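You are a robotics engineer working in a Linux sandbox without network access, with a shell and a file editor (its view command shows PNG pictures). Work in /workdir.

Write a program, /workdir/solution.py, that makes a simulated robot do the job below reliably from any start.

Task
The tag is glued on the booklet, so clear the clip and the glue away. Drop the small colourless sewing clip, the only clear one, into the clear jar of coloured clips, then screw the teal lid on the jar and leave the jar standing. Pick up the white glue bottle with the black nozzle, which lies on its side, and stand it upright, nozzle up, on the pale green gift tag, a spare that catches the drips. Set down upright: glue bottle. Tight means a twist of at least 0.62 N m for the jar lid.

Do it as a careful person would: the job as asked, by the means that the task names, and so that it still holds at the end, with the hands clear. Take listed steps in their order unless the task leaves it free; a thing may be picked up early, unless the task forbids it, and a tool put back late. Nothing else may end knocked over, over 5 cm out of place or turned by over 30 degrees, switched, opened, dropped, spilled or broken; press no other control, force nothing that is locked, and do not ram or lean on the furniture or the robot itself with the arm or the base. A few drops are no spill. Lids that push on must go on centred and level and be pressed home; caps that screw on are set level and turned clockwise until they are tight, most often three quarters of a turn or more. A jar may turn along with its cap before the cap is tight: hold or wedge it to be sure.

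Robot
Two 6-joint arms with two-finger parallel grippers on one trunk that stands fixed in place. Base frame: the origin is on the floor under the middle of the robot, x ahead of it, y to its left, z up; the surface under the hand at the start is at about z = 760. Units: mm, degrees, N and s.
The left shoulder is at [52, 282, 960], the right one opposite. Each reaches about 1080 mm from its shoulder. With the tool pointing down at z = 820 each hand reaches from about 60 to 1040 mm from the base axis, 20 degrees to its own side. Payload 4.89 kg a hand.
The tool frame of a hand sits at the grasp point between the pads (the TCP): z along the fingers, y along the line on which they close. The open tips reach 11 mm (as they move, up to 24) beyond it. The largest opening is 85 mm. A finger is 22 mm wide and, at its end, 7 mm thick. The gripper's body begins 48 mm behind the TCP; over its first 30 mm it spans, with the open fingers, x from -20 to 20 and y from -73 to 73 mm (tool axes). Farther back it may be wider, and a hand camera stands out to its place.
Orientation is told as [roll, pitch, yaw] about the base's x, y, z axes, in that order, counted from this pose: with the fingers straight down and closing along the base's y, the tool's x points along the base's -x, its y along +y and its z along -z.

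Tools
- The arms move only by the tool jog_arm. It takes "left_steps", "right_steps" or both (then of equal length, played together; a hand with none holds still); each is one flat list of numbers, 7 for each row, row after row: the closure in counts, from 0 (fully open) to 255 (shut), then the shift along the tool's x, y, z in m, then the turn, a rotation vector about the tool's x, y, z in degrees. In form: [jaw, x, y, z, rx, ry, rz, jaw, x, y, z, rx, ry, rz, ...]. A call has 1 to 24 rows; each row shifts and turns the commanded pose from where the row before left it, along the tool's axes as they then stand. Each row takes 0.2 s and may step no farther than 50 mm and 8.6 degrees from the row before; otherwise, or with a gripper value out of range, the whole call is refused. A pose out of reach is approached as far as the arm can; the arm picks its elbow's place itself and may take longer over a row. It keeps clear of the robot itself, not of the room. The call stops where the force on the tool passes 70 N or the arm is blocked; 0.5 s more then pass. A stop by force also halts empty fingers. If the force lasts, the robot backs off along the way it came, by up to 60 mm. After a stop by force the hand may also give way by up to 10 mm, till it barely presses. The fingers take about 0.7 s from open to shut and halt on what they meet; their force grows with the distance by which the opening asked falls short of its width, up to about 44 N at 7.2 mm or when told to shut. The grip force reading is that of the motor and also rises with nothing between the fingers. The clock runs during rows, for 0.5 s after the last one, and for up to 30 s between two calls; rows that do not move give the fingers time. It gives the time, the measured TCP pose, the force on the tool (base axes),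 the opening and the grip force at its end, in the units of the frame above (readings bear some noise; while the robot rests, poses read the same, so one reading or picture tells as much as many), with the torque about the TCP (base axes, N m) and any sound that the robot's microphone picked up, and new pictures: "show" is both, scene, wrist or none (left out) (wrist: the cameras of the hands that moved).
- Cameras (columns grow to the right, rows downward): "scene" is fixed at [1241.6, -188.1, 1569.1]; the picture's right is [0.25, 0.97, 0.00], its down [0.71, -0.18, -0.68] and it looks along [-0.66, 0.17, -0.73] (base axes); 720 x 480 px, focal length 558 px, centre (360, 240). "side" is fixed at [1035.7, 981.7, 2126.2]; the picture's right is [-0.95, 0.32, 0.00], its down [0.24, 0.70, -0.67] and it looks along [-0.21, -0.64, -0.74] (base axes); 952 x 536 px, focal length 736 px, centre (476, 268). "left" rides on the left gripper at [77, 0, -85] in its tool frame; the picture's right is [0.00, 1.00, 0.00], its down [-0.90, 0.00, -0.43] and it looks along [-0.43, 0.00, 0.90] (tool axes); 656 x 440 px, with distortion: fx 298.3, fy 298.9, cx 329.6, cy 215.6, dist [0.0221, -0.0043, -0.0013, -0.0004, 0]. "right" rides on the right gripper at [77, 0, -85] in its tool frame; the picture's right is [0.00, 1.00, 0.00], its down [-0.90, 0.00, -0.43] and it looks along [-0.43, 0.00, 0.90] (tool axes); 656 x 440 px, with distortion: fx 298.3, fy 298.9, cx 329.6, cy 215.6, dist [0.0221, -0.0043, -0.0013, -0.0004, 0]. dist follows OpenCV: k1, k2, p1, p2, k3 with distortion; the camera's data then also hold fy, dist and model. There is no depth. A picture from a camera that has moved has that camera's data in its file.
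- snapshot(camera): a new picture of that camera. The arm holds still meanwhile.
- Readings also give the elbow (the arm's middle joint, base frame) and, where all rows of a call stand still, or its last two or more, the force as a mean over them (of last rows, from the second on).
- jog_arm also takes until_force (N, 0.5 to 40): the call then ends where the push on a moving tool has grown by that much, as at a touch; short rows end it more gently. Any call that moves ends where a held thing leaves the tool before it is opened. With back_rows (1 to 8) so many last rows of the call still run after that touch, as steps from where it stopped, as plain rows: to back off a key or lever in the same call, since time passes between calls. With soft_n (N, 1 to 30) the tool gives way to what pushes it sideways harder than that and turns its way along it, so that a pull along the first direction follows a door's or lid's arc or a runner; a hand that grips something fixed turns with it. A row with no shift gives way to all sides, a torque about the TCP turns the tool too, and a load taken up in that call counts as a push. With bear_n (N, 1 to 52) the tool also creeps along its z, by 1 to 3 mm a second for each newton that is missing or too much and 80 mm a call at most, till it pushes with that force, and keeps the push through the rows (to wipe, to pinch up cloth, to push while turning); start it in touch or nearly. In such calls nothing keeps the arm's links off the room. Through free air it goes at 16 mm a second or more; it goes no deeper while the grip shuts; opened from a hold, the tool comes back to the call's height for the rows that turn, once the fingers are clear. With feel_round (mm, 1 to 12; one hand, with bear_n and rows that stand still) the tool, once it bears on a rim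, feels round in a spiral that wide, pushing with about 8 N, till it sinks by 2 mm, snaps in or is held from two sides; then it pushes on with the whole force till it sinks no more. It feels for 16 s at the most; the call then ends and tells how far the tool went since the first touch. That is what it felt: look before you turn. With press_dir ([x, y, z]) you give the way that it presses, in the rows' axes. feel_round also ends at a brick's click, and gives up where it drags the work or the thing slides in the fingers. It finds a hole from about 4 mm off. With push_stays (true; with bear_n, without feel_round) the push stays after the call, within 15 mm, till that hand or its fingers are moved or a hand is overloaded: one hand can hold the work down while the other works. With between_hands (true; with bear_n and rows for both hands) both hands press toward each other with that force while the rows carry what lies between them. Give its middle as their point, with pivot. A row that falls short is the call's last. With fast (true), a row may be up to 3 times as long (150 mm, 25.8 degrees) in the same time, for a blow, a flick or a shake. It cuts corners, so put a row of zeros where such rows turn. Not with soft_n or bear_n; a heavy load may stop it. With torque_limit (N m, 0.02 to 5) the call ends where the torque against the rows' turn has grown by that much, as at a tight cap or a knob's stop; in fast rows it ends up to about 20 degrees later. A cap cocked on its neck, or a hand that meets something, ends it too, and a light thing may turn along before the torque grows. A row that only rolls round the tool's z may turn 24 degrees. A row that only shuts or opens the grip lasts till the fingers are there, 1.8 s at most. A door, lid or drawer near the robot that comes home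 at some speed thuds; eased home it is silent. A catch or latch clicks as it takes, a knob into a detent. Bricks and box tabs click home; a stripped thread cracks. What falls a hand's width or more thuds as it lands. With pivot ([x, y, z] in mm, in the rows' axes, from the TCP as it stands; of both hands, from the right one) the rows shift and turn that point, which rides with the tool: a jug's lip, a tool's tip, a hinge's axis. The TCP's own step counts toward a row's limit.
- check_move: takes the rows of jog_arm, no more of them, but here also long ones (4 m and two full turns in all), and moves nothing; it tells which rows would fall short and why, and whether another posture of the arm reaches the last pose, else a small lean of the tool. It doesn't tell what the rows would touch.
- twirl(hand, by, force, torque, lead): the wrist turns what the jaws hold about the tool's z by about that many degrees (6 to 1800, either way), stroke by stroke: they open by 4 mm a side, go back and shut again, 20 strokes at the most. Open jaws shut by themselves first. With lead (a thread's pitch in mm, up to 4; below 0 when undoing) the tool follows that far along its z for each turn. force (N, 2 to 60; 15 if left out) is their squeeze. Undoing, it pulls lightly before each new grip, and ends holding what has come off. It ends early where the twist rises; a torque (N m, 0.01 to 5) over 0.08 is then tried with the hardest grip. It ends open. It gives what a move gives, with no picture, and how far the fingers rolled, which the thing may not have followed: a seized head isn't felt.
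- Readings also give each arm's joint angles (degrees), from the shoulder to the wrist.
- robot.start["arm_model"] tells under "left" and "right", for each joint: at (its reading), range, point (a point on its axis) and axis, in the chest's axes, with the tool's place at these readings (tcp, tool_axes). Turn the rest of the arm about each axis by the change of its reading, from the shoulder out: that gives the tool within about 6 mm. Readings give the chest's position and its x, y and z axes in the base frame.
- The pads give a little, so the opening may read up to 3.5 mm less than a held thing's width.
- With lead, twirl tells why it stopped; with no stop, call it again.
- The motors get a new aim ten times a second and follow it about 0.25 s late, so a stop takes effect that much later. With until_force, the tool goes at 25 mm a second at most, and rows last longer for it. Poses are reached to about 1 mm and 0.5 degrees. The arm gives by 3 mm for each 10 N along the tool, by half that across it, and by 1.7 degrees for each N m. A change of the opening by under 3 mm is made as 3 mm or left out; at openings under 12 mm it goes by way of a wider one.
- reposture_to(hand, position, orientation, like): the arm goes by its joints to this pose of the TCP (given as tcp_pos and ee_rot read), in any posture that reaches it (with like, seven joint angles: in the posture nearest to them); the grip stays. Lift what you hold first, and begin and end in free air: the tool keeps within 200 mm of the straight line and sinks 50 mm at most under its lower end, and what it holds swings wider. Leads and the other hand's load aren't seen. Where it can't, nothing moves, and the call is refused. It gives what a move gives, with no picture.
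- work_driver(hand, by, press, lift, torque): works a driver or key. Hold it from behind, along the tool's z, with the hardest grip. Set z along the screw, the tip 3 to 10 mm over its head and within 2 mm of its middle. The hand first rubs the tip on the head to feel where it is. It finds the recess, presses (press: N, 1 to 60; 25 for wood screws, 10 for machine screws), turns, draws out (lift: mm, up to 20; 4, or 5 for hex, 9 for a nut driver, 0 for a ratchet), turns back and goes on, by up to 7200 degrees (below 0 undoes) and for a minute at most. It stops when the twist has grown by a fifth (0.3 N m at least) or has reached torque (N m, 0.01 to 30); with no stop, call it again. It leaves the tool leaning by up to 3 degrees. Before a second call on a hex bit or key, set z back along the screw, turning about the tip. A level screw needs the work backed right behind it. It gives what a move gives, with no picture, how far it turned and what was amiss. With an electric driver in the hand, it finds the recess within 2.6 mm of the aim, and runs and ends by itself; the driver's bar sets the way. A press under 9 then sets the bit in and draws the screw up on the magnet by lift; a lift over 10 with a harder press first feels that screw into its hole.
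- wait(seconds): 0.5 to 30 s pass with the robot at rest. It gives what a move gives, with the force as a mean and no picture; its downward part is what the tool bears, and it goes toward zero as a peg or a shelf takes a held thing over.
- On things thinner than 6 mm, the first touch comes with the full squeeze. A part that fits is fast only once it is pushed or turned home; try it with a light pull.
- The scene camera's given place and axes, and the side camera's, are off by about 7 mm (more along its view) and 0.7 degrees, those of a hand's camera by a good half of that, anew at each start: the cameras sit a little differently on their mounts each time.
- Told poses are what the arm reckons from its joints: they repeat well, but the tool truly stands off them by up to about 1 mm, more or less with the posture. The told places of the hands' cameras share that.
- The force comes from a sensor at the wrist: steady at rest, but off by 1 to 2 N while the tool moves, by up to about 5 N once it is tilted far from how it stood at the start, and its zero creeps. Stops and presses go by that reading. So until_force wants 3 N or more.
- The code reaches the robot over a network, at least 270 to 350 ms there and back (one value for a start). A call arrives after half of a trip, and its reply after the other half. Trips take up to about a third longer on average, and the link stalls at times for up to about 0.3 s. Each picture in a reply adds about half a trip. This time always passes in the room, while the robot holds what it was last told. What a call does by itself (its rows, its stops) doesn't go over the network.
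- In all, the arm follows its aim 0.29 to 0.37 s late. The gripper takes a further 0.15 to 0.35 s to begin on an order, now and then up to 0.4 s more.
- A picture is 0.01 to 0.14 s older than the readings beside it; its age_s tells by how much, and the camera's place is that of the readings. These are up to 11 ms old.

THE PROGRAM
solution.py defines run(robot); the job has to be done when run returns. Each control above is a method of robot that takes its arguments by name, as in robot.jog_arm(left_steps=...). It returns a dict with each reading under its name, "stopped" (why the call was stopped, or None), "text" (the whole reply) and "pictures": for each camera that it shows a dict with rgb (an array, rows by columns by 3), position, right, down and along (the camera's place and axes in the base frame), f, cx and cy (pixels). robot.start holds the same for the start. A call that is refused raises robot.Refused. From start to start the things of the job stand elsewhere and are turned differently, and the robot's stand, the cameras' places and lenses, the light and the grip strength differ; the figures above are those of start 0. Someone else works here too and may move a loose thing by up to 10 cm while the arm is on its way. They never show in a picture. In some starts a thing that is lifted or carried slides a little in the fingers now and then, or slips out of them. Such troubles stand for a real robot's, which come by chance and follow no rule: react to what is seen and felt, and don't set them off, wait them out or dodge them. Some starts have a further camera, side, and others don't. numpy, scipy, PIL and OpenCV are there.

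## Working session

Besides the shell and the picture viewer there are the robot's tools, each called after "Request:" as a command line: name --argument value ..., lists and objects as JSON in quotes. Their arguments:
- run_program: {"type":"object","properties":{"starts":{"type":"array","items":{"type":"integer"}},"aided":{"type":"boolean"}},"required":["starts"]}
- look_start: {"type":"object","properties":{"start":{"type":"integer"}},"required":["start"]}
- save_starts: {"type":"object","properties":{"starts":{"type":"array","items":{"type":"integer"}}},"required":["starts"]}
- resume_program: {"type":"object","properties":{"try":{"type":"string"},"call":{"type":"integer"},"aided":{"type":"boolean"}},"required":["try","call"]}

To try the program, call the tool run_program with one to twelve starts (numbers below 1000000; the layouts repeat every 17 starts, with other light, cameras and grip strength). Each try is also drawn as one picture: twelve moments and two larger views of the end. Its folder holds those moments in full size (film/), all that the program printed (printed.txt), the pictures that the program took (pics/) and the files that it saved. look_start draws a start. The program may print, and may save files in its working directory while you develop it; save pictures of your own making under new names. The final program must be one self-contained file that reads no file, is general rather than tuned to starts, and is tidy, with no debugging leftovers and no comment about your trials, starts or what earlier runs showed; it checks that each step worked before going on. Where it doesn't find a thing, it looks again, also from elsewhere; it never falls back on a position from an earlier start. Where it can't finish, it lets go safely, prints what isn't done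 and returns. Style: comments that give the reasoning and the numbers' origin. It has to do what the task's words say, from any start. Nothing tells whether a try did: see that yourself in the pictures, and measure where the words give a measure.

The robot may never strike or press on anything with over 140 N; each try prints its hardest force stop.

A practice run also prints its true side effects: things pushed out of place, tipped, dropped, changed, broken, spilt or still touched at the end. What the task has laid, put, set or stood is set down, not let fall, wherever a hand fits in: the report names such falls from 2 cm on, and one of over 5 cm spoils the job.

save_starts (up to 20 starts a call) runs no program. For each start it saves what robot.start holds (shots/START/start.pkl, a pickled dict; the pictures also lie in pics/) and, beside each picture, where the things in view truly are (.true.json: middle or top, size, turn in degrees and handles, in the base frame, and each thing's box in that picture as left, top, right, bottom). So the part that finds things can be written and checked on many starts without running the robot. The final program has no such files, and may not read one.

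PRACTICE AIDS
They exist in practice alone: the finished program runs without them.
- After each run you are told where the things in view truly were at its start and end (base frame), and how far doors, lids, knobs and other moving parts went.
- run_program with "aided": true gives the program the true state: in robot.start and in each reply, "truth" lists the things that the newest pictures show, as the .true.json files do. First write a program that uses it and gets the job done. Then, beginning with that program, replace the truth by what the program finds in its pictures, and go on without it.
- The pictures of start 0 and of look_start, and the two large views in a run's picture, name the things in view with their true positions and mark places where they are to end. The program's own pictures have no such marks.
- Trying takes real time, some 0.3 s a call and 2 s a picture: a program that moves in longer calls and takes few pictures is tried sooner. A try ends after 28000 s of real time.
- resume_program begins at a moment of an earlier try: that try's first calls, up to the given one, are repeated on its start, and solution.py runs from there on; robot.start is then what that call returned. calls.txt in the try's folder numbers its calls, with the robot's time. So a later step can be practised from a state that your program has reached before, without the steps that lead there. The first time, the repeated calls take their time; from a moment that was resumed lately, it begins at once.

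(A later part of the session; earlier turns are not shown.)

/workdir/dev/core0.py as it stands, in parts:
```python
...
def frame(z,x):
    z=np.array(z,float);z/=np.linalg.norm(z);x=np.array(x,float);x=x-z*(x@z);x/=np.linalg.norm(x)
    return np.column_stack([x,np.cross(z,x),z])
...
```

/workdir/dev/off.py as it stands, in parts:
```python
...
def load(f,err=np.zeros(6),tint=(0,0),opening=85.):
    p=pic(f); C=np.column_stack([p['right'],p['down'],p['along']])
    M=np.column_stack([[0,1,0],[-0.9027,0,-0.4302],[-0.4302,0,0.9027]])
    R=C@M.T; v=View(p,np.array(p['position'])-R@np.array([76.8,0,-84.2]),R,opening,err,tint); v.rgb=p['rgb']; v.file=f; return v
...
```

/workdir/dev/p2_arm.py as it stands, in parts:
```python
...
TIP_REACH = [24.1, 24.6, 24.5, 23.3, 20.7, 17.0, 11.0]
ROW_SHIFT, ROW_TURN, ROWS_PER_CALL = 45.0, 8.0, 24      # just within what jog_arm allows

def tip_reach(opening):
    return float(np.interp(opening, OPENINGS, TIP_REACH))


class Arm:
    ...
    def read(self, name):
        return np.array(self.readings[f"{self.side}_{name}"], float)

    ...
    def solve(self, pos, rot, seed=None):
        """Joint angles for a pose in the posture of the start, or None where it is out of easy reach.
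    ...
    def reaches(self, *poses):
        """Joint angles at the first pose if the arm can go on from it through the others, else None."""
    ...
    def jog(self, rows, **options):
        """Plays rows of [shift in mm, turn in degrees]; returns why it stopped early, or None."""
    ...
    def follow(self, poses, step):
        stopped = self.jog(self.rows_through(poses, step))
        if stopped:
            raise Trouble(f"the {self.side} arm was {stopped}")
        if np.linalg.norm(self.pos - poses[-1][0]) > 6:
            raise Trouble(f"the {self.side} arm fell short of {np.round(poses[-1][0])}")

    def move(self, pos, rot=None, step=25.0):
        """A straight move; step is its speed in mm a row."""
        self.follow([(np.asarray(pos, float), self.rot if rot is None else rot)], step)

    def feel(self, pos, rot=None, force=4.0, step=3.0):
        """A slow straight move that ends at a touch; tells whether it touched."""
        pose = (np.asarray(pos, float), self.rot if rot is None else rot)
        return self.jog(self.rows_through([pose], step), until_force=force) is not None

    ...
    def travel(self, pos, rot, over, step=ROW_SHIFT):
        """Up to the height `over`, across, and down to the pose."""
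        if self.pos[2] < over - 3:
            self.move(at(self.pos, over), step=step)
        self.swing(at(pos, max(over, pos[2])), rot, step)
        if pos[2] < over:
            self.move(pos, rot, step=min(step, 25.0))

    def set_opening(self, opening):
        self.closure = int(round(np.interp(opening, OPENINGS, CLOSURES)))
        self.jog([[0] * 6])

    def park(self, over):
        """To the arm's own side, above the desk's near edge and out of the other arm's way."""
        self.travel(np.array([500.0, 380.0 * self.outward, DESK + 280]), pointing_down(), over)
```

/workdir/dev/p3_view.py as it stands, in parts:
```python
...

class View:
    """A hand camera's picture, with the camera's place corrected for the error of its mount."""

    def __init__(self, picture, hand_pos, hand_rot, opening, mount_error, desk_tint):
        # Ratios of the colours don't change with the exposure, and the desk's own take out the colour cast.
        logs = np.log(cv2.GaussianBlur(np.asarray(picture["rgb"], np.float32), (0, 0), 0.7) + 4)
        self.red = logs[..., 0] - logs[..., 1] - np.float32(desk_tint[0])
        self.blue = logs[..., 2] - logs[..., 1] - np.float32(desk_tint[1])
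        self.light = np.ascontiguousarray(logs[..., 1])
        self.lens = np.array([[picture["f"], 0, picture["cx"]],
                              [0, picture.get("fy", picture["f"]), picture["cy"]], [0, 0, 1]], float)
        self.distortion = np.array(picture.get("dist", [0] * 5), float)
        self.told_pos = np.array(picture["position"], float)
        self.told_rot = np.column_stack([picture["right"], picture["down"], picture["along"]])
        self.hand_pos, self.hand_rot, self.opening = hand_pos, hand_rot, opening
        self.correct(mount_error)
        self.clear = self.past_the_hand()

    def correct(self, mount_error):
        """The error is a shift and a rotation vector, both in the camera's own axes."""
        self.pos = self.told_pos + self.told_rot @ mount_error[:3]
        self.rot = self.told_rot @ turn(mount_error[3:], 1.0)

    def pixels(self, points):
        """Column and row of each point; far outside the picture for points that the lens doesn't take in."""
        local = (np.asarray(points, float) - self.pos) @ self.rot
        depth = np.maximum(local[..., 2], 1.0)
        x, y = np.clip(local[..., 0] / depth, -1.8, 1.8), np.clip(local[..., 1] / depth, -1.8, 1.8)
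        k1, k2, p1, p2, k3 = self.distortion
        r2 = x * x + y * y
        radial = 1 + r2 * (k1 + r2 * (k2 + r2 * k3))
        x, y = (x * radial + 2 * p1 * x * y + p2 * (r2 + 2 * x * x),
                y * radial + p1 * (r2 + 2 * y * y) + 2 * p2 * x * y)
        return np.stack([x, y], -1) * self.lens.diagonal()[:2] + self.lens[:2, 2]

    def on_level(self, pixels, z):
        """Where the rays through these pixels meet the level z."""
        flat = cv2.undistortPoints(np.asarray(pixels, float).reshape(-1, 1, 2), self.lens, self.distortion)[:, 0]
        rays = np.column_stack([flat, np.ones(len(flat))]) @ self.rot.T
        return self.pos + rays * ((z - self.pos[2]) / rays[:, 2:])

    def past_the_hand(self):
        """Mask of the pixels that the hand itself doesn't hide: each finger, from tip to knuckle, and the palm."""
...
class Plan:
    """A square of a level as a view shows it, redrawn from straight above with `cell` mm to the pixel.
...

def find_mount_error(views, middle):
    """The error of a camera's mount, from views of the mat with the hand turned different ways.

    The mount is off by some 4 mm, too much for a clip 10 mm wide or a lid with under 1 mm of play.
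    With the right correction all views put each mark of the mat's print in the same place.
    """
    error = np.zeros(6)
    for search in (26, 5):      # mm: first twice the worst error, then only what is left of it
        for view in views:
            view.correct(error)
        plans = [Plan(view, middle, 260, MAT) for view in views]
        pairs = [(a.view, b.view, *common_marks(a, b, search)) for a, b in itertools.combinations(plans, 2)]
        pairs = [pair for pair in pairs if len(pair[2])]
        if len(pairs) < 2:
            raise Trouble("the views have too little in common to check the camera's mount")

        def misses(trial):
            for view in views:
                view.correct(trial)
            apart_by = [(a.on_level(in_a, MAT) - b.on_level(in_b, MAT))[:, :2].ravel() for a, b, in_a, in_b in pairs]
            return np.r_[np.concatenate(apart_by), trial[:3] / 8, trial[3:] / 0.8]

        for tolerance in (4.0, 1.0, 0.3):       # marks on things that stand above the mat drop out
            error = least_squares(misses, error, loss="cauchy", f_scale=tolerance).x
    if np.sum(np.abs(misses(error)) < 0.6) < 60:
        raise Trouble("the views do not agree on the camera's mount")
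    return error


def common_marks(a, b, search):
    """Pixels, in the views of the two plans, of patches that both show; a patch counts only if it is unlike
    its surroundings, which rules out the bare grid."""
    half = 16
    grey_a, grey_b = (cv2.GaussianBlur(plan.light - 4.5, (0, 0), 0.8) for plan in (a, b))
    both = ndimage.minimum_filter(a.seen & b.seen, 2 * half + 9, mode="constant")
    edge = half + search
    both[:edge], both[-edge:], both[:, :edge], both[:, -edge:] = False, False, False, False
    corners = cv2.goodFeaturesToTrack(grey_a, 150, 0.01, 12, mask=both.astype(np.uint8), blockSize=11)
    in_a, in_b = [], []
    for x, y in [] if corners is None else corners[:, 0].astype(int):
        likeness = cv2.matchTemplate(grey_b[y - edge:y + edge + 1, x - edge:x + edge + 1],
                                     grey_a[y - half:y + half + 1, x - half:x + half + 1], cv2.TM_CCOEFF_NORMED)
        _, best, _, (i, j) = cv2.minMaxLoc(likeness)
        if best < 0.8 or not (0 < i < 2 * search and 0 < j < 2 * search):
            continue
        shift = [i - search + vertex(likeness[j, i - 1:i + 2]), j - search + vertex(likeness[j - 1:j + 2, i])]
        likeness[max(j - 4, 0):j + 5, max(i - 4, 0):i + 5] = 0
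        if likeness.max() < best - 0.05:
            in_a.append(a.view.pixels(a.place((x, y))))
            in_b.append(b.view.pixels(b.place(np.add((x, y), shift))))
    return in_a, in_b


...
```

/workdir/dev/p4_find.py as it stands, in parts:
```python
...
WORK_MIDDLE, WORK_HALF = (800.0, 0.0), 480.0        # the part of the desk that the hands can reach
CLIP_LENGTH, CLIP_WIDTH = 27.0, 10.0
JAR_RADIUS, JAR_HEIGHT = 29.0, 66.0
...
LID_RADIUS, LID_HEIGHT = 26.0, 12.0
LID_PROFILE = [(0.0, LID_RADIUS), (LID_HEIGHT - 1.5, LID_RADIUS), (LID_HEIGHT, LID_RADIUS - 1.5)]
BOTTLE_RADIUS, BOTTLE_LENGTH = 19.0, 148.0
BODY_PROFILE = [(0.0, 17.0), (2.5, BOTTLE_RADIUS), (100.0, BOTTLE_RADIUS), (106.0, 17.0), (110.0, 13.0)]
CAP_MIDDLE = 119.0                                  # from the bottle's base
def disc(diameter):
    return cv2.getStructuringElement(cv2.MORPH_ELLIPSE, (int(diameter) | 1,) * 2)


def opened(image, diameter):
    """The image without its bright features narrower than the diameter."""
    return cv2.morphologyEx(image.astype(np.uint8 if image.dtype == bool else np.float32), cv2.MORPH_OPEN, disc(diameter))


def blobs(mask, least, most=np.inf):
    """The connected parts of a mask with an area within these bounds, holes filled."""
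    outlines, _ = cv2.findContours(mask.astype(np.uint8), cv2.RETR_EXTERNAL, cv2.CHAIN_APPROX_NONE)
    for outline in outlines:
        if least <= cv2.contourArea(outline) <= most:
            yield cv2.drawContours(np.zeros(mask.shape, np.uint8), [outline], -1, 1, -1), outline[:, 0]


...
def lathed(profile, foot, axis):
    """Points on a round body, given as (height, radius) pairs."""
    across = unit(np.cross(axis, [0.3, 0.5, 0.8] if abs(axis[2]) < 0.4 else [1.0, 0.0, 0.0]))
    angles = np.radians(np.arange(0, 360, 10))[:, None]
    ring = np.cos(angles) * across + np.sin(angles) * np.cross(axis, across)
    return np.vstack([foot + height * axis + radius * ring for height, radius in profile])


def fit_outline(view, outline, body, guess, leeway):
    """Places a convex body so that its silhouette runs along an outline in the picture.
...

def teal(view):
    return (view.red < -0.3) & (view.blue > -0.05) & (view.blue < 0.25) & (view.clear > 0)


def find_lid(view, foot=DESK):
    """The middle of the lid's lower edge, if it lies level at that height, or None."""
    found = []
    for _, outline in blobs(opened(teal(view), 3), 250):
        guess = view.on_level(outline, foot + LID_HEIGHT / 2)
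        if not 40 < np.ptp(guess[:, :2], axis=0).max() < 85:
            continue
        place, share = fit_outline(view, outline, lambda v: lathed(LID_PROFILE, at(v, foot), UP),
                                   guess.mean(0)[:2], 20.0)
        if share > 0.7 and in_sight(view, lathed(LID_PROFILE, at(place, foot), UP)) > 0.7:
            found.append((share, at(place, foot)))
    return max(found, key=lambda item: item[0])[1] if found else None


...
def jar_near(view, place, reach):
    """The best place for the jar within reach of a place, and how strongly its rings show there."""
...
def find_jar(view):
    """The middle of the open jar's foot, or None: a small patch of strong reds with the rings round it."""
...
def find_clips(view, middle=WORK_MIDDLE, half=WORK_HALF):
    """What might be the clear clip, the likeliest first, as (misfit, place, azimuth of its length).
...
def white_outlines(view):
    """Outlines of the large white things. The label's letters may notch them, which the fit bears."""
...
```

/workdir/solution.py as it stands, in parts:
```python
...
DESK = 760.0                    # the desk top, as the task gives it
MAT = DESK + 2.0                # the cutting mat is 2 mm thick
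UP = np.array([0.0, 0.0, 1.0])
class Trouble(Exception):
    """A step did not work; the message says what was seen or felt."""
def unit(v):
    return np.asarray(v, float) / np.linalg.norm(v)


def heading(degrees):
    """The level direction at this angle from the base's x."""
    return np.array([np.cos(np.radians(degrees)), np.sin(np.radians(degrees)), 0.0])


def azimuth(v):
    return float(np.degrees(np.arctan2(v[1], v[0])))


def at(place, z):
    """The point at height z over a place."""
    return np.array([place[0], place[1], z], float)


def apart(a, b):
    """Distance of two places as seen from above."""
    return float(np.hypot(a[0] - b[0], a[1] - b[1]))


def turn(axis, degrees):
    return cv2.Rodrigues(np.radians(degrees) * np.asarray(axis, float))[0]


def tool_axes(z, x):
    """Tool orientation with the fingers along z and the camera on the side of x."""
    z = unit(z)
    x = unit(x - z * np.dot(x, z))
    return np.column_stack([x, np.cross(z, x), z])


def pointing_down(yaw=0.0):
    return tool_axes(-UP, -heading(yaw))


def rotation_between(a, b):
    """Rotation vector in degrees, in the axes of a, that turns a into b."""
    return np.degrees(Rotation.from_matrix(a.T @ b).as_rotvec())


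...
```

```bash
cd /workdir && python3 - <<'E'
import pickle,json,glob
st=pickle.load(open('shots/0/start.pkl','rb'))
print(st['arm_model']['left']['range'],st['arm_model']['right']['range'])
print({tuple(t['foot_top_z']) for f in glob.glob('shots/*/pics/*.true.json') for t in json.load(open(f))['things'] if t['name']=='clip jar'})
E
ls runs/007_start0/pics runs/006_start0/pics runs/008_start0/pics | grep png | tr '\n' ' '; cat dev/e4.py | head -40
```

```text
[[-170.0, 170.0], [-95.0, 112.0], [0.0, 0.0], [2.0, 164.0], [-66.0, 273.0], [-170.0, 170.0], [-175.0, 175.0]] [[-170.0, 170.0], [-95.0, 112.0], [0.0, 0.0], [2.0, 164.0], [-66.0, 273.0], [-170.0, 170.0], [-175.0, 175.0]]
{(760.0, 826.0)}
000_left.png 000_right.png 000_scene.png 000_side.png 008_right.png 011_right.png 013_right.png 015_right.png 018_right.png 020_right.png 023_right.png 026_right.png 029_right.png 039_right.png 056_right.png 100_right.png 000_left.png 000_right.png 000_scene.png 000_side.png 003_left.png 006_left.png 011_left.png 013_left.png 016_left.png 018_left.png 021_left.png 023_left.png 025_left.png 032_right.png 035_right.png 037_right.png 040_right.png 042_right.png 046_right.png 051_right.png 054_right.png 057_right.png 058_side.png def truth(b,name,cam):
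    r=b.r.snapshot(camera=cam)
    T=r['truth']['things'] if isinstance(r['truth'],dict) else r['truth']
    return [t for t in T if t['name']==name]
def u(az): return np.array([np.cos(np.radians(az)),np.sin(np.radians(az)),0])
UP=np.array([0,0,1.])
def run(robot):
    b=Bot(robot);h='left';g='right'
    c=np.array([915,132,762.])
    b.go(h,[880,132,860],rpy(0,-5,0),jaw=190)
    b.go(h,[900,132,812],rpy(0,-5,0))
    t=[t for t in truth(b,'sewing clip',h) if t['tilt']<45][0];print(t);c=np.array(t['centre'])
    R=rpy(0,0,t['yaw'])
    b.go(h,[c[0],c[1],812],R);b.snap(h)
    b.go(h,[c[0],c[1],780],R,step=4,until_force=4)
    b.go(h,b.pose(h)[0]+[0,0,1.0],R)
    b.grip(h,255);st(b);b.snap(h)
    b.go(h,[c[0],c[1],880],R,step=20);st(b);tr(b,'sewing clip',cam=h)
    b.go(h,[750,30,880],rpy(),step=25);st(b);b.snap(h)
    b.go(h,[750,30,845],rpy(),step=5,until_force=4);st(b);b.snap(h)
    b.grip(h,205);b.snap(h)
    b.go(h,[750,30,880],rpy(),step=25);tr(b,'sewing clip',cam=h)
    b.go(h,[810,30,880],rpy(0,10,0),jaw=0);b.snap(h)
    b.go(h,[560,300,1050],rpy())
    a=u(56);al=np.radians(-35);B=np.array([951,14,781.])-74*a
    z=-UP*np.cos(al)-a*np.sin(al);R=frame(z,a);G=B+55*a;p=G-11*z
    b.go(g,[700,-200,950],rpy(0,0,-90))
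    b.go(g,[750,-150,950],rpy(0,0,-124))
    b.go(g,p-110*z,R);b.snap(g)
    b.go(g,p-50*z,R,jaw=60);tr(b,'glue bottle');
    b.go(g,p,R,step=5,until_force=5);b.snap(g)
    b.grip(g,255);st(b,g,h);tr(b,'glue bottle')
    b.go(g,p+45*UP,R,step=10);st(b,g,h);tr(b,'glue bottle')
    a2=u(30);z2=-UP*np.cos(al)-a2*np.sin(al);R2=frame(z2,a2);G2=np.array([640,-290,779.]);p2=G2-11*z2
    b.go(g,[800,-200,p[2]+45],R,step=20);st(b,g,h)
    b.go(g,p2+45*UP,R2,step=20);st(b,g,h);tr(b,'glue bottle')
    b.go(g,p2+8*UP,R2,step=10)
    b.go(g,p2-8*UP,R2,step=2,until_force=4);st(b,g,h)
    b.grip(g,110);tr(b,'glue bottle')
    b.go(g,p2-60*z2,R2,step=20);tr(b,'glue bottle')
```

```bash
cd /workdir && python3 - <<'E'
s=open('dev/p3_view.py').read()
a=s.index('class View:'); b=s.index('    def pixels(self')
s=s[:a]+'''class View:
    """A hand camera's picture and the pose that it was taken from."""

    def __init__(self, picture, hand_pos, hand_rot, opening, mount):
        # Ratios of the colours don't change with the exposure, which swings widely from view to view.
        logs = np.log(cv2.GaussianBlur(np.asarray(picture["rgb"], np.float32), (0, 0), 0.7) + 4)
        self.red, self.blue = logs[..., 0] - logs[..., 1], logs[..., 2] - logs[..., 1]
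        self.light = np.ascontiguousarray(logs[..., 1])
        self.lens = np.array([[picture["f"], 0, picture["cx"]],
                              [0, picture.get("fy", picture["f"]), picture["cy"]], [0, 0, 1]], float)
        self.distortion = np.array(picture.get("dist", [0] * 5), float)
        self.hand_pos, self.hand_rot, self.opening = hand_pos, hand_rot, opening
        self.mount_at(mount)
        self.clear = self.past_the_hand()

    def mount_at(self, mount):
        """The mount is the camera's place and its rotation vector, both in the tool frame."""
        self.pos = self.hand_pos + self.hand_rot @ mount[:3]
        self.rot = self.hand_rot @ turn(mount[3:], 1.0)

    def balance(self, desk_tint):
        """Counts colours from the desk's, which takes out the cast of the light and the camera."""
        self.red -= desk_tint[0]
        self.blue -= desk_tint[1]

'''+s[b:]
a=s.index('def find_mount_error'); b=s.index('def common_marks')
s=s[:a]+'''def find_mount(views, told):
    """A camera's true mount, from views of the mat with the hand turned different ways.

    The told mount is off by some 4 mm, too much for a clip 10 mm wide or a lid with under 1 mm of play.
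    With the true one all views put each mark of the mat's print in the same place.
    """
    mount = told
    for search in (26, 5):      # mm: first twice the worst error, then only what is left of it
        for view in views:
            view.mount_at(mount)
        plans = [Plan(view, (880.0, 0.0), 260, MAT) for view in views]
        pairs = [(a.view, b.view, *common_marks(a, b, search)) for a, b in itertools.combinations(plans, 2)]
        pairs = [pair for pair in pairs if len(pair[2])]
        if len(pairs) < 2:
            raise Trouble("the views have too little in common to check the camera's mount")

        def misses(trial):
            for view in views:
                view.mount_at(trial)
            apart_by = [(a.on_level(in_a, MAT) - b.on_level(in_b, MAT))[:, :2].ravel() for a, b, in_a, in_b in pairs]
            return np.r_[np.concatenate(apart_by), (trial - told) / [8, 8, 8, 0.8, 0.8, 0.8]]

        for tolerance in (4.0, 1.0, 0.3):       # marks on things that stand above the mat drop out
            mount = least_squares(misses, mount, loss="cauchy", f_scale=tolerance).x
    if np.sum(np.abs(misses(mount)) < 0.6) < 60:
        raise Trouble("the views do not agree on the camera's mount")
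    return mount


'''+s[b:]
open('dev/p3_view.py','w').write(s)

s=open('dev/p4_find.py').read()
s+='''def find_near(view, outlines, profile, foot, axis):
    """Foot and axis of a round body at the fingers, or None. It is expected in about the given pose, but
    may have slid along the pads or tipped between them."""
    expected = np.zeros_like(view.clear)
    cv2.fillConvexPoly(expected, cv2.convexHull(view.pixels(lathed(profile, foot, axis)).astype(np.int32)), 1)
    expected = cv2.erode(expected, disc(9))
    outlines = [outline for outline in outlines
                if np.sum(cv2.fillPoly(np.zeros_like(expected), [outline], 1) & expected) > 0.2 * cv2.contourArea(outline)]
    if not outlines:
        return None
    middle = foot + axis * profile[-1][0] / 2

    def pose(values):
        tipped = turn(view.hand_rot[:, 1], values[3])
        return middle + values[:3] + tipped @ (foot - middle), tipped @ axis

    values, share = fit_outline(view, np.vstack(outlines), lambda v: lathed(profile, *pose(v)), np.zeros(4), 5.0)
    dbg("near", values, share)
    return pose(values) if share > 0.6 else None


def teal_outlines(view):
    return [outline for _, outline in blobs(opened(teal(view), 3), 250)]


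def depth_on_tag(view, place):
    """How far a place lies inside the green tag's edge; the bottle may hide the middle of the tag."""
    plan = Plan(view, place, 60, DESK)
    green = opened((plan.red < -0.16) & (plan.blue < -0.045) & (plan.blue > -0.19) & plan.seen, 5)
    if green.sum() < 200:
        return -np.inf
    return cv2.pointPolygonTest(cv2.convexHull(cv2.findNonZero(green)), (60.0, 60.0), True)


def bare_desk(view):
    """A function that gives, for points, the distance to the nearest spot that isn't seen to be bare desk."""
    plan = Plan(view, WORK_MIDDLE, WORK_HALF, DESK, 4.0)
    red, blue, light = (cv2.medianBlur(image, 3) for image in (plan.red, plan.blue, plan.light))
    bare = (np.abs(red) < 0.08) & (np.abs(blue) < 0.1) & plan.seen
    if bare.any():
        bare &= np.abs(light - np.median(light[bare])) < 0.35
    room = ndimage.distance_transform_edt(np.pad(bare, 1))[1:-1, 1:-1] * plan.cell
    return lambda points: ndimage.map_coordinates(room, ((points[:, :2] - plan.corner) / plan.cell).T, order=1)


'''
s=s.replace("    for _, outline in blobs(opened(teal(view), 3), 250):\n        guess","    for outline in teal_outlines(view):\n        guess")
a=s.index("def teal(view):"); b=s.index("def find_lid")
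s=s[:a]+'''def teal_outlines(view):
    teal = (view.red < -0.3) & (view.blue > -0.05) & (view.blue < 0.25) & (view.clear > 0)
    return [outline for _, outline in blobs(opened(teal, 3), 250)]


'''+s[b:]
s=s.replace('''def teal_outlines(view):
    return [outline for _, outline in blobs(opened(teal(view), 3), 250)]


''','')
open('dev/p4_find.py','w').write(s)
E
cat > dev/p5_hand.py <<'E'
# ---------------------------------------------------------------------------------------------
# The hands

class Hand(Arm):
    """An arm with its camera, and what its fingers hold."""

    def __init__(self, robot, readings, side):
        super().__init__(robot, readings, side)
        told = robot.start["pictures"][side]
        axes = np.column_stack([told["right"], told["down"], told["along"]])
        self.mount = np.r_[self.rot.T @ (told["position"] - self.pos), rotation_between(self.rot, axes)]
        self.desk_tint = None
        self.taken_at = None        # the pose in which the held thing last rested on something

    def look(self):
        self.readings.update(self.robot.wait(seconds=0.5))      # the arm settles, so the pose fits the picture
        picture = self.robot.snapshot(camera=self.side)["pictures"][self.side]
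        view = View(picture, self.pos, self.rot, self.opening, self.mount)
        if self.desk_tint is not None:
            view.balance(self.desk_tint)
        dbg_view(self, picture)
        return view

    def survey(self, over):
        """Four views of the arm's half of the desk. The first survey also calibrates the camera.

        The first view takes in the desk's near strip; the others show the mat with the hand turned three ways.
        """
        self.set_opening(WIDE_OPEN)
        views = []
        for x, y, height, yaw in ((620, 200, 260, 0), (830, 160, 190, 0), (840, 150, 200, -90), (780, 60, 200, 90)):
            self.travel(np.array([x, y * self.outward, DESK + height]), pointing_down(yaw * self.outward), over)
            views.append(self.look())
        if self.desk_tint is None:
            self.mount = find_mount(views, self.mount)
            strip = Plan(views[0], (680.0, 200.0 * self.outward), 100, DESK, 2.0)       # mostly bare desk
            self.desk_tint = np.median(strip.red[strip.seen]), np.median(strip.blue[strip.seen])
            dbg_mount(self)
            for view in views:
                view.balance(self.desk_tint)
        return views

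    def viewpoint(self, point, distance, yaws):
        """A pose within reach from which the camera has the point well above the fingers in its picture."""
        sight = unit([-0.21, 0.0, 1.0])         # 12 degrees off the fingers' direction: about row 145 of 440
        outwards = heading(azimuth(point - self.points[0]))
        for lean, yaw in itertools.product((0, 15, 30, 45), yaws):
            rot = turn(np.cross(outwards, UP), lean) @ pointing_down(yaw)
            pos = point - rot @ (self.mount[:3] + distance * sight)
            if self.solve(pos, rot) is not None:
                return pos, rot
        return None

    def look_at(self, point, distance, over, yaws=(0, -45, 45, -90, 90)):
        pose = self.viewpoint(point, distance, yaws)
        if pose is None:
            raise Trouble(f"the {self.side} camera cannot get a view of {np.round(point)}")
        self.travel(*pose, over)
        return self.look()

    def grasp(self, what, least, most):
        """Shuts the fingers; the opening tells whether the thing is between them."""
        self.set_opening(0)
        self.taken_at = self.pos, self.rot
        dbg("grasp", what, self.opening, self.pos)
        if not least <= self.opening <= most:
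            raise Trouble(f"the fingers shut to {self.opening:.0f} mm, which is not the {what}")

    def holds(self):
        return self.taken_at is not None and self.opening > 3

    def release(self, opening):
        self.set_opening(opening)
        self.taken_at = None

    def back_off(self, distance):
        self.move(self.pos - distance * self.rot[:, 2], step=15.0)

    def set_down(self, pos, rot, play):
        """Lowers what is held till it rests; it should do so within `play` of this pose."""
        self.move(pos + (play + 2) * UP, rot, step=12.0)
        touched = self.feel(pos - play * UP, rot)
        dbg("set_down", touched, self.pos - pos, self.read("wrist_force"), self.read("wrist_torque"))
        if not touched or not self.holds():
            raise Trouble("nothing was felt to take the weight")
        self.taken_at = self.pos, self.rot


def hand_points(opening):
    """Points on the hand in the tool frame: the fingertips, and all the rest.

    The fingers and the palm are as the task gives them; the camera's housing, the box opposite it and the
    wrist were measured in the scene camera's pictures.
    """
    half, tip = opening / 2, tip_reach(opening)
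    tips = [(x, side * y, z) for side in (-1, 1) for x in (-11, 0, 11)
            for y, z in ((half, tip), (half + 7, tip), (half + 11, tip - 20))]
    rest = [(x, side * y, z) for side in (-1, 1) for x in (-20, 20)
            for y, z in ((half + 24, tip - 42), (58 + half / 3, -48), (73, -75), (30, -48), (0, -48))]
    rest += itertools.product((63, 83, 103), (-20, 0, 20), (-118, -98, -78))
    rest += itertools.product((-62, -35), (-25, 0, 25), (-135, -75))
    rest += [(*(45 * heading(angle))[:2], z) for angle in range(0, 360, 45) for z in (-95, -140, -190, -240)]
    return np.array(tips, float), np.array(rest, float)


def gap_to(points, foot, axis, length, radius):
    """The least distance from the points to a cylinder."""
    along = (points - foot) @ axis
    beside = np.linalg.norm(points - foot - along[:, None] * axis, axis=1) - radius
    beyond = np.maximum(along - length, -along)
    return float(np.hypot(np.maximum(beside, 0), np.maximum(beyond, 0)).min())


def between(start, end, count):
    """Evenly spaced poses that lead from one pose to another."""
    spin = rotation_between(start[1], end[1])
    return [(start[0] + (end[0] - start[0]) * k / count, start[1] @ turn(spin, k / count)) for k in range(1, count + 1)]


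def raised(pose, by):
    return pose[0] + by * UP, pose[1]


def drawn_back(pose, by):
    return pose[0] - by * pose[1][:, 2], pose[1]


E
cat > dev/p6_job.py <<'E'
# ---------------------------------------------------------------------------------------------
# The job

ATTEMPTS = 6                # for each step; a thing may be moved or slip more than once
SAFE = DESK + 135           # TCP height at which the fingertips, and a lid in them, clear the jar by 40 mm

CLIP_OPENING = 22.0
LID_OPENING = 66.0
LID_BELOW_TCP = 24.0        # the fingertips then end 3 mm above the lid's lower edge, clear of the jar's shoulder
NECK_DEPTH = 7.0            # a centred lid slips this far over the neck before the threads meet
THREAD_PITCH = 3.8
TWIST_NEEDED, TWIST_WANTED = 0.62, 0.85     # the fingers slip round the lid at about 1.1
TWIST_PER_DEGREE = 0.045    # once the lid is home; it is mostly the two arms that give
STROKE = 84.0               # farther round, the knuckles would meet the holding hand's camera
HOLD_HEIGHT, HOLD_DIP, HOLD_SHORT = 25.0, 17.0, 8.0     # the holding hand stays under the turning hand's fingers

BOTTLE_OPENING = 62.0
BOTTLE_SET_BACK = 12.0      # TCP short of the bottle's axis, so that the fingertips stay off what it lies on
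STAND_LEAN = 35.0           # the hand then dips as much when the bottle is upright, and its wrist clears the desk
STAND_GRIP = 68.0           # above the bottle's weight, and high enough for the camera under the hand


class Job:
    def __init__(self, robot):
        readings = dict(robot.start)
        self.left, self.right = self.hands = [Hand(robot, readings, side) for side in ("left", "right")]
        self.out = set(self.hands)          # the hands that are not parked
        self.clips = []                     # (misfit, place, azimuth) of what may be the clear clip
        self.jar = self.lid = self.tag = None       # middles of their undersides, as last seen
        self.bottle = None                  # middle of its base, and the nozzle's direction
        self.lid_seated = False
        self.turned = 0.0

    # ---- looking, and keeping clear

    def over(self):
        """The TCP's height for crossing the desk."""
        upright = self.bottle is not None and self.bottle[1][2] > 0.5
        return DESK + BOTTLE_LENGTH + 70 if upright else SAFE

    def use(self, *hands):
        """Parks the hands that are not named."""
        for hand in self.hands:
            if hand in self.out and hand not in hands:
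                hand.park(self.over())
        self.out = set(hands)

    def note(self, view):
        """Keeps the places of all that a view shows."""
        for name, finder in (("lid", find_lid), ("jar", find_jar), ("tag", find_tag), ("bottle", find_lying_bottle)):
            found = None if self.lid_seated and name in ("lid", "jar") else finder(view)
            if found is not None:
                setattr(self, name, found)
                dbg("  saw", name, found)

    def survey(self):
        """Looks over the whole desk with both hands."""
        self.clips = []
        for hand in sorted(self.hands, key=lambda hand: hand not in self.out):
            self.use(hand)
            for view in hand.survey(self.over()):
                self.note(view)
                self.clips += find_clips(view)
        self.clips.sort(key=lambda clip: clip[0])

    def nearer_hand(self, place):
        return min(self.hands, key=lambda hand: apart(hand.points[0], place))

    def locate(self, name, hand):
        """Finds a thing afresh: from above where it was, then from other sides, then all over the desk."""
        last = getattr(self, name)
        setattr(self, name, None)
        try:
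            if last is not None:
                point = last[0] + 60 * last[1] if name == "bottle" else last
                # From 340 mm the view spans the 100 mm that the thing may have been moved.
                for distance, yaws in ((340, (0, 45, -45)), (300, (90, 45, 0)), (300, (-90, -45, 0))):
                    self.use(hand)
                    self.note(hand.look_at(point, distance, self.over(), yaws))
                    if getattr(self, name) is not None:
                        return
            self.survey()
            if getattr(self, name) is None:
                raise Trouble(f"the {name} is nowhere to be seen")
        finally:
            if getattr(self, name) is None:
                setattr(self, name, last)

    def room(self, poses, opening, ignore=(), load=None):
        """The least gap that the hand, and its load (points in the tool frame), leave to the jar, the lid and the
        bottle in these poses; zero if the hand's body comes near the desk."""
        solids = []
        if self.jar is not None and "jar" not in ignore:
            solids.append((self.jar, UP, JAR_HEIGHT + 5, JAR_RADIUS))
        if self.lid is not None and "lid" not in ignore and not self.lid_seated:
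            solids.append((self.lid, UP, LID_HEIGHT, LID_RADIUS))
        if self.bottle is not None and "bottle" not in ignore:
            solids += [(*self.bottle, CAP_MIDDLE + 6, BOTTLE_RADIUS), (*self.bottle, BOTTLE_LENGTH, 3.0)]
        tips, rest = hand_points(opening)
        if any((pos + rest @ rot.T)[:, 2].min() < DESK + 12 for pos, rot in poses):
            return 0.0
        local = np.vstack([tips, rest] + ([] if load is None else [load]))
        points = np.vstack([pos + local @ rot.T for pos, rot in poses])
        return min((gap_to(points, *solid) for solid in solids), default=np.inf)

    def let_go(self):
        """Sets down what is held where it last rested, and draws both hands clear; the jar's holder last."""
        for hand in sorted(self.out, key=lambda hand: hand.rot[2, 2]):
            if hand.holds() and np.linalg.norm(hand.pos - hand.taken_at[0]) > 8:
                pos, rot = hand.taken_at
                over = max(hand.pos[2], SAFE - 20)
                hand.move(at(hand.pos, over))
                hand.move(at(pos, over), rot)
                hand.move(pos + 20 * UP)
                hand.feel(pos - 15 * UP)
            low = hand.pos[2] < SAFE - 10
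            hand.release(min(max(hand.opening + 14, CLIP_OPENING), WIDE_OPEN))
            if low:
                hand.back_off(60)
            hand.park(self.over())
        self.out = set()

    # ---- the clip

    def clip_grasp(self, place, direction):
        """The hand, pose, opening and the clip's place in the tool frame for the plainest grasp within reach.

        Far out on the mat the hand has to lean: best along the clip, where a corner of each pad still gets down
        to it. It may also stand askew, since the closing pads turn so light a thing square.
        """
        leans = sorted(itertools.product((0, -15, 15, -30, 30), (0, -12, 12, -24, 24, -36, 36), (0, -7, 7)),
                       key=lambda lean: abs(lean[0]) / 15 + abs(lean[1]) / 18 + abs(lean[2]) / 5)
        hands = sorted(self.hands, key=lambda hand: apart(hand.points[0], place) - 60 * (hand in self.out))
        direction = (direction + 90) % 180 - 90
        for gap in (4.0, 0.1):
            for (skew, pitch, roll), hand, flip in itertools.product(leans, hands, (0, 180)):
                rot = pointing_down(direction + skew + flip) @ turn((0, 1, 0), pitch) @ turn((1, 0, 0), roll)
                opening = CLIP_OPENING + CLIP_LENGTH * abs(np.sin(np.radians(skew)))
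                corner = -np.sign(rot[2, 0]) * min(10.0, abs(pitch) / 2)
                held = np.array([corner, 0.0, tip_reach(CLIP_WIDTH)])
                pose = at(place, MAT) - rot @ held, rot
                pose = raised(pose, MAT - (pose[0] + hand_points(opening)[0] @ rot.T)[:, 2].min())
                if self.room([pose], opening) >= gap and hand.reaches(raised(pose, 60), raised(pose, -5)) is not None:
                    return hand, pose, opening, held
        raise Trouble("neither hand can get at the clip")

    def come_to_clip(self):
        """Brings a hand over the clip, and returns its grasp once a close look from there confirms it."""
        searches = 0
        for _ in range(14):
            if not self.clips:
                searches += 1
                if searches > 2:
                    break
                self.survey()
                continue
            _, place, direction = self.clips[0]
            self.clips = [clip for clip in self.clips if apart(clip[1], place) > 15]
            try:
                hand, pose, opening, held = self.clip_grasp(place, direction)
            except Trouble:
                continue
            dbg("clip", place, direction, hand.side, pose[0], held)
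            self.use(hand)
            hand.set_opening(60)        # wide, so that the camera sees between the fingers
            hover = raised(pose, 55)
            hand.travel(*hover, self.over() if apart(hand.pos, hover[0]) > 20 else hover[0][2])
            close = [clip for clip in find_clips(hand.look(), place, 130) if clip[0] < 2.2]
            dbg("  close", close)
            if close and apart(close[0][1], place) < 4 and abs((close[0][2] - direction + 90) % 180 - 90) < 12:
                return hand, (pose[0] + at(close[0][1] - place, 0), pose[1]), opening, held
            if not close:
                # Not there, or no longer: a wider view shows whether it has been moved.
                close = [clip for clip in find_clips(hand.look_at(place, 300, self.over()), place, 160)
                         if clip[0] < 2.2 and apart(clip[1], place) > 15]
            self.clips = close[:2] + self.clips
        raise Trouble("the clear clip is nowhere to be seen")

    def drop_clip(self):
        if self.jar is None:
            self.locate("jar", self.left)
        hand, pose, opening, held = self.come_to_clip()
        self.clips.insert(0, (0.0, pose[0] + pose[1] @ held, azimuth(pose[1][:, 0])))     # for another attempt
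        hand.set_opening(opening)
        hand.move(*raised(pose, 16), step=12.0)
        if not hand.feel(*raised(pose, -6)) or hand.pos[2] > pose[0][2] + 3.5:
            raise Trouble("the fingertips did not come down beside the clip")
        hand.move(hand.pos + UP)        # just off the mat, so that the fingers can close
        hand.grasp("clip", 5.0, 15.0)
        hand.move(at(hand.pos, SAFE - 25))

        # An upright grasp fits into the 42 mm mouth; a clip in the pads' corner is let go just above it.
        inside = 6.0 if held[0] == 0 else -9.0
        yaw = self.come_to_jar(hand, held)
        rot = pointing_down(yaw)
        mouth = self.jar + (JAR_HEIGHT - inside) * UP - rot @ held
        hand.move(mouth + 14 * UP, rot, step=12.0)
        if hand.feel(mouth):
            hand.move(hand.pos + 2 * UP)
        place, strength = jar_near(hand.look(), self.jar, 6)
        dbg("at mouth", place - self.jar, strength, hand.pos - mouth)
        if strength < 0.01 or apart(place, self.jar) > 4 or not hand.holds():
            raise Trouble("the clip is not over the jar's mouth")
        hand.release(CLIP_WIDTH + 8)
        hand.move(at(hand.pos, SAFE))
        hand.set_opening(WIDE_OPEN)

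        # The clip can hardly be seen among the others, but it would be on the desk had it missed.
        self.clips = [clip for clip in find_clips(hand.look_at(self.jar, 260, self.over()), self.jar, 110)
                      if clip[0] < 2.0 and JAR_RADIUS + 6 < apart(clip[1], self.jar) < 100]
        if self.clips:
            raise Trouble("the clip lies beside the jar")

    def come_to_jar(self, hand, held):
        """Carries a load to above the open jar, till a look from there confirms the jar's place; returns the yaw."""
        for _ in range(5):
            yaws = sorted(range(-90, 91, 30), key=abs)
            poses = [(at(self.jar, SAFE - 15) - pointing_down(yaw) @ at(held, 0), pointing_down(yaw)) for yaw in yaws]
            choice = next((k for k, pose in enumerate(poses) if hand.reaches(pose, raised(pose, -40)) is not None), None)
            if choice is None:
                raise Trouble(f"the jar is out of the {hand.side} hand's reach")
            hand.travel(*poses[choice], SAFE - 15, step=25.0)
            found = find_jar(hand.look())
            dbg("over jar", found, self.jar)
            if found is None:
                found = find_jar(hand.look_at(self.jar, 340, SAFE))
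                if found is None:
                    raise Trouble("the jar is no longer in sight")
            elif apart(found, self.jar) < 6:
                self.jar = found
                return yaws[choice]
            self.jar = found
        raise Trouble("the jar's place could not be confirmed")

    # ---- the lid

    def plan_screwing(self):
        """Which hand holds the jar and from where, and which turns the lid from which yaw.

        The holder comes in low from its own side. The turning hand keeps its camera on the far side of the jar
        from it, and its knuckles 45 degrees or more round from the holder's camera.
        """
        for gap in (8.0, 1.0):
            for holder, bearing in itertools.product((self.right, self.left), (110, 120, 105, 130, 140, 150)):
                turner = self.left if holder is self.right else self.right
                bearing *= -holder.outward
                hold = self.holding_pose(bearing)
                way = [(hold[0] - back * heading(bearing), hold[1]) for back in (95, 70, 45, 20, 0)]
                top = at(self.jar, DESK + JAR_HEIGHT + LID_BELOW_TCP)
                first = bearing - 180 + STROKE / 2
                strokes = [(top + 30 * UP, pointing_down(first)), (top - 10 * UP, pointing_down(first - STROKE / 2)),
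                           (top - 10 * UP, pointing_down(first - STROKE))]
                if (self.room(way, WIDE_OPEN, ignore=["jar"]) >= gap and turner.reaches(*strokes) is not None
                        and holder.reaches(raised(way[0], 100), *way) is not None):
                    return holder, bearing, turner, first
        raise Trouble("the hands cannot both get at the jar")

    def holding_pose(self, bearing):
        rot = tool_axes(heading(bearing) - np.tan(np.radians(HOLD_DIP)) * UP, UP)
        return at(self.jar, DESK + HOLD_HEIGHT) - HOLD_SHORT * heading(bearing), rot

    def hold_jar(self, holder, bearing):
        """Takes the jar from the side, checking its place on the way in, since a touch would only push it."""
        holder.set_opening(WIDE_OPEN)
        pos, rot = self.holding_pose(bearing)
        holder.travel(pos - 95 * heading(bearing) + 80 * UP, rot, self.over() + 20)
        for back, height in ((95, 80), (95, 0), (50, 0)):
            pos, rot = self.holding_pose(bearing)
            if holder.feel(pos - back * heading(bearing) + height * UP, rot, force=8.0, step=12.0):
                raise Trouble("the holding hand met something on its way to the jar")
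            place, strength = jar_near(holder.look(), self.jar, 8)
            dbg("holder sees", place - self.jar, strength)
            if strength < 0.012:
                raise Trouble("the jar is no longer where it was")
            self.jar = place
        holder.move(*self.holding_pose(bearing), step=12.0)
        holder.grasp("jar", 2 * JAR_RADIUS - 5, 2 * JAR_RADIUS + 2)

    def pick_lid(self, hand, yaw):
        """Picks the lid up, and returns its foot and axis in the tool frame."""
        for _ in range(4):
            poses = [(self.lid + LID_BELOW_TCP * UP, pointing_down(yaw + by)) for by in sorted(range(-180, 180, 15), key=abs)]
            pose = next((pose for pose in poses if self.room([pose], LID_OPENING, ignore=["lid"]) > 5
                         and hand.reaches(raised(pose, 100), pose) is not None), None)
            if pose is None:
                raise Trouble(f"the {hand.side} hand cannot get at the lid")
            hand.set_opening(WIDE_OPEN)
            hand.travel(*raised(pose, 40), self.over() if apart(hand.pos, pose[0]) > 15 else pose[0][2] + 40)
            found, last = find_lid(hand.look()), self.lid
            dbg("over lid", found, last)
            if found is None:
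                found = find_lid(hand.look_at(last, 340, self.over()))
                if found is None:
                    raise Trouble("the lid is no longer in sight")
            self.lid = found
            if apart(found, last) < 5 and hand.pos[2] < pose[0][2] + 45:
                break
        else:
            raise Trouble("the lid's place could not be confirmed")
        hand.set_opening(LID_OPENING)
        hand.move(self.lid + (LID_BELOW_TCP + 16) * UP, step=12.0)
        if hand.feel(self.lid + LID_BELOW_TCP * UP) and hand.pos[2] > MAT + LID_BELOW_TCP + 1:
            raise Trouble("the fingertips did not come down beside the lid")
        hand.grasp("lid", 2 * LID_RADIUS - 4, 2 * LID_RADIUS + 2)
        hand.move(at(hand.pos, SAFE - 20))

    def lid_in_hand(self, hand, view):
        """The held lid's foot and axis in the tool frame."""
        found = find_near(view, teal_outlines(view), LID_PROFILE, hand.pos + LID_BELOW_TCP * hand.rot[:, 2], -hand.rot[:, 2])
        if found is None:
            raise Trouble("the lid does not show between the fingers")
        foot, axis = hand.rot.T @ (found[0] - hand.pos), hand.rot.T @ found[1]
        dbg("lid in hand", foot, axis)
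        # Slid up by more than 8 mm, it would leave the fingertips to land on the jar's shoulder.
        if abs(foot[0]) > 8 or not LID_BELOW_TCP - 8 < foot[2] < LID_BELOW_TCP + 7 or abs(axis[0]) > 0.2:
            raise Trouble("the lid has slid too far in the fingers")
        return at((foot[0], 0.0), foot[2]), axis

    def seat_lid(self, hand, yaw):
        """Sets the held lid level on the jar's neck, and lets go of it there."""
        rim = at(self.jar, DESK + JAR_HEIGHT)
        hand.travel(rim + (LID_BELOW_TCP + 22) * UP, pointing_down(yaw), SAFE - 20, step=25.0)
        for _ in range(3):
            foot, axis = self.lid_in_hand(hand, hand.look())
            rot = pointing_down(yaw) @ turn((0, 1, 0), np.degrees(np.arcsin(axis[0])))
            on_rim = rim - rot @ foot
            hand.move(on_rim + 6 * UP, rot, step=10.0)
            hand.feel(on_rim - (NECK_DEPTH + 3) * UP, rot, step=2.0)
            dbg("lid touch", hand.pos - on_rim, hand.read("wrist_force"))
            if hand.holds() and hand.pos[2] > on_rim[2] - NECK_DEPTH / 2:
                # It rests on the rim: with under 1 mm of play the last bit is found by feel.
                hand.jog([[0] * 6] * 2, bear_n=8, feel_round=4)
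                dbg("felt round", hand.pos - on_rim, hand.readings["stopped"])
            if not hand.holds():
                raise Trouble("the lid has left the fingers")
            if hand.pos[2] < on_rim[2] - NECK_DEPTH / 2:
                expected = hand.pos + hand.rot @ foot
                hand.release(LID_OPENING)
                self.lid, self.lid_seated, self.turned = expected, True, 0.0
                return
            hand.move(on_rim + 22 * UP)
        raise Trouble("the lid does not find the jar's neck")

    def screw_lid(self, hand, first):
        """Turns the seated lid clockwise, stroke by stroke, till the wrist feels that it is tight."""
        hand.move(self.lid + LID_BELOW_TCP * UP, pointing_down(first), step=5.0)
        view = hand.look()
        found = find_near(view, teal_outlines(view), LID_PROFILE, self.lid, UP)
        dbg("seated", found, self.lid, self.jar)
        if found is None or found[1][2] < np.cos(np.radians(5)):
            raise Trouble("the lid does not sit level on the jar")
        self.lid = at(found[0], self.lid[2])
        while self.turned < 900:
            hand.move(self.lid + LID_BELOW_TCP * UP, pointing_down(first), step=5.0)
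            idle = hand.read("wrist_torque")[2]
            hand.grasp("lid", 2 * LID_RADIUS - 4, 2 * LID_RADIUS + 2)
            stroke, twist, best = 0.0, 0.0, 0.0
            while stroke < STROKE - 1 and twist < TWIST_WANTED - 0.04:
                # The twist is read at rest after each short turn, so that it cannot overshoot by much.
                step = float(np.clip((TWIST_WANTED - twist) / TWIST_PER_DEGREE, 2.0, min(14.0, STROKE - stroke + 1)))
                if hand.jog([[0, 0, THREAD_PITCH * step / 360, 0, 0, step]]) or not hand.holds():
                    raise Trouble("the hand was stopped while it turned the lid")
                stroke += step
                twist = hand.read("wrist_torque")[2] - idle
                dbg("   turn", round(self.turned + stroke), round(twist, 2), hand.pos, hand.read("wrist_force"))
                if twist > TWIST_NEEDED + 0.06 and twist < best + 0.01:
                    break       # a weaker grip slips round the lid here, but past what is needed
                best = max(best, twist)
            self.turned += stroke
            self.lid[2] = max(self.lid[2] - THREAD_PITCH * stroke / 360, DESK + JAR_HEIGHT - NECK_DEPTH - 3)
            tight = max(best, twist) > TWIST_NEEDED + 0.06
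            hand.release(LID_OPENING)
            if tight:
                return
        raise Trouble("the lid does not get tight")

    def close_jar(self):
        self.locate("jar", self.left)
        holder, bearing, turner, first = self.plan_screwing()
        dbg("plan", holder.side, bearing, first)
        self.use(holder)
        self.hold_jar(holder, bearing)
        self.use(holder, turner)
        place, strength = jar_near(turner.look_at(self.jar + 54 * UP, 150, self.over(), [first - STROKE / 2]), self.jar, 6)
        dbg("turner sees", place, place - self.jar, strength)
        if strength < 0.012:
            raise Trouble("the jar does not show in the holding hand")
        self.jar = place
        self.pick_lid(turner, first)
        self.seat_lid(turner, first)
        self.screw_lid(turner, first)
        turner.move(at(turner.pos, SAFE + 40), pointing_down(first - STROKE / 2))
        self.use(holder)
        holder.release(WIDE_OPEN)
        holder.move(holder.pos - 80 * heading(bearing), step=15.0)
        lid = find_lid(holder.look(), self.lid[2])
        dbg("lid after", lid, self.jar)
        if lid is None or apart(lid, self.jar) > 6:
            raise Trouble("the closed jar does not stand where it stood")

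    # ---- the bottle

    def bottle_grasp(self, base, axis, along, lean):
        """A grasp on the lying bottle with the camera uppermost; a positive lean has the wrist on the nozzle's side."""
        z = turn(np.cross(UP, axis), lean) @ -UP
        return base + along * axis - BOTTLE_SET_BACK * z, tool_axes(z, UP)

    def carry(self, hand, start, end, load):
        """Poses that lead a held bottle low from one pose to above another, or None if there is no such way."""
        for lift in (50, 70, 95, 130):
            height = max(start[0][2] + lift, end[0][2] + 25)
            lifted, above = (at(start[0], height), start[1]), (at(end[0], height), end[1])
            across = between(lifted, above, 10)
            if (min((pos + load @ rot.T)[:, 2].min() for pos, rot in across) > DESK + 18
                    and self.room(across, 2 * BOTTLE_RADIUS, ["bottle"], load) > 15):
                way = [lifted] + across
                reached = hand.reaches(drawn_back(start, 70), start, *way, end, drawn_back(end, 70))
                return None if reached is None else way
        return None

    def plan_standing(self, hand, base, axis):
        """The grasp, the way and the end pose that stand a bottle, lying so, on the tag; or None."""
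        grasp = self.bottle_grasp(base, axis, STAND_GRIP, STAND_LEAN)
        if self.room([grasp, drawn_back(grasp, 70)], BOTTLE_OPENING, ["bottle"]) < 8 or hand.solve(*grasp) is None:
            return None
        load = (lathed(BODY_PROFILE, base, axis) - grasp[0]) @ grasp[1]
        for by in sorted(range(-90, 91, 15), key=abs):
            upright = turn(UP, by) @ turn(np.cross(axis, UP), 90)
            end = self.tag + upright @ (grasp[0] - base), upright @ grasp[1]
            # The camera passes 30 mm over the desk, so it stays on the near side, off the cluttered mat.
            if end[1][0, 2] > -0.3 and self.room([end, drawn_back(end, 70)], BOTTLE_OPENING, ["bottle"]) > 12:
                way = self.carry(hand, grasp, end, load)
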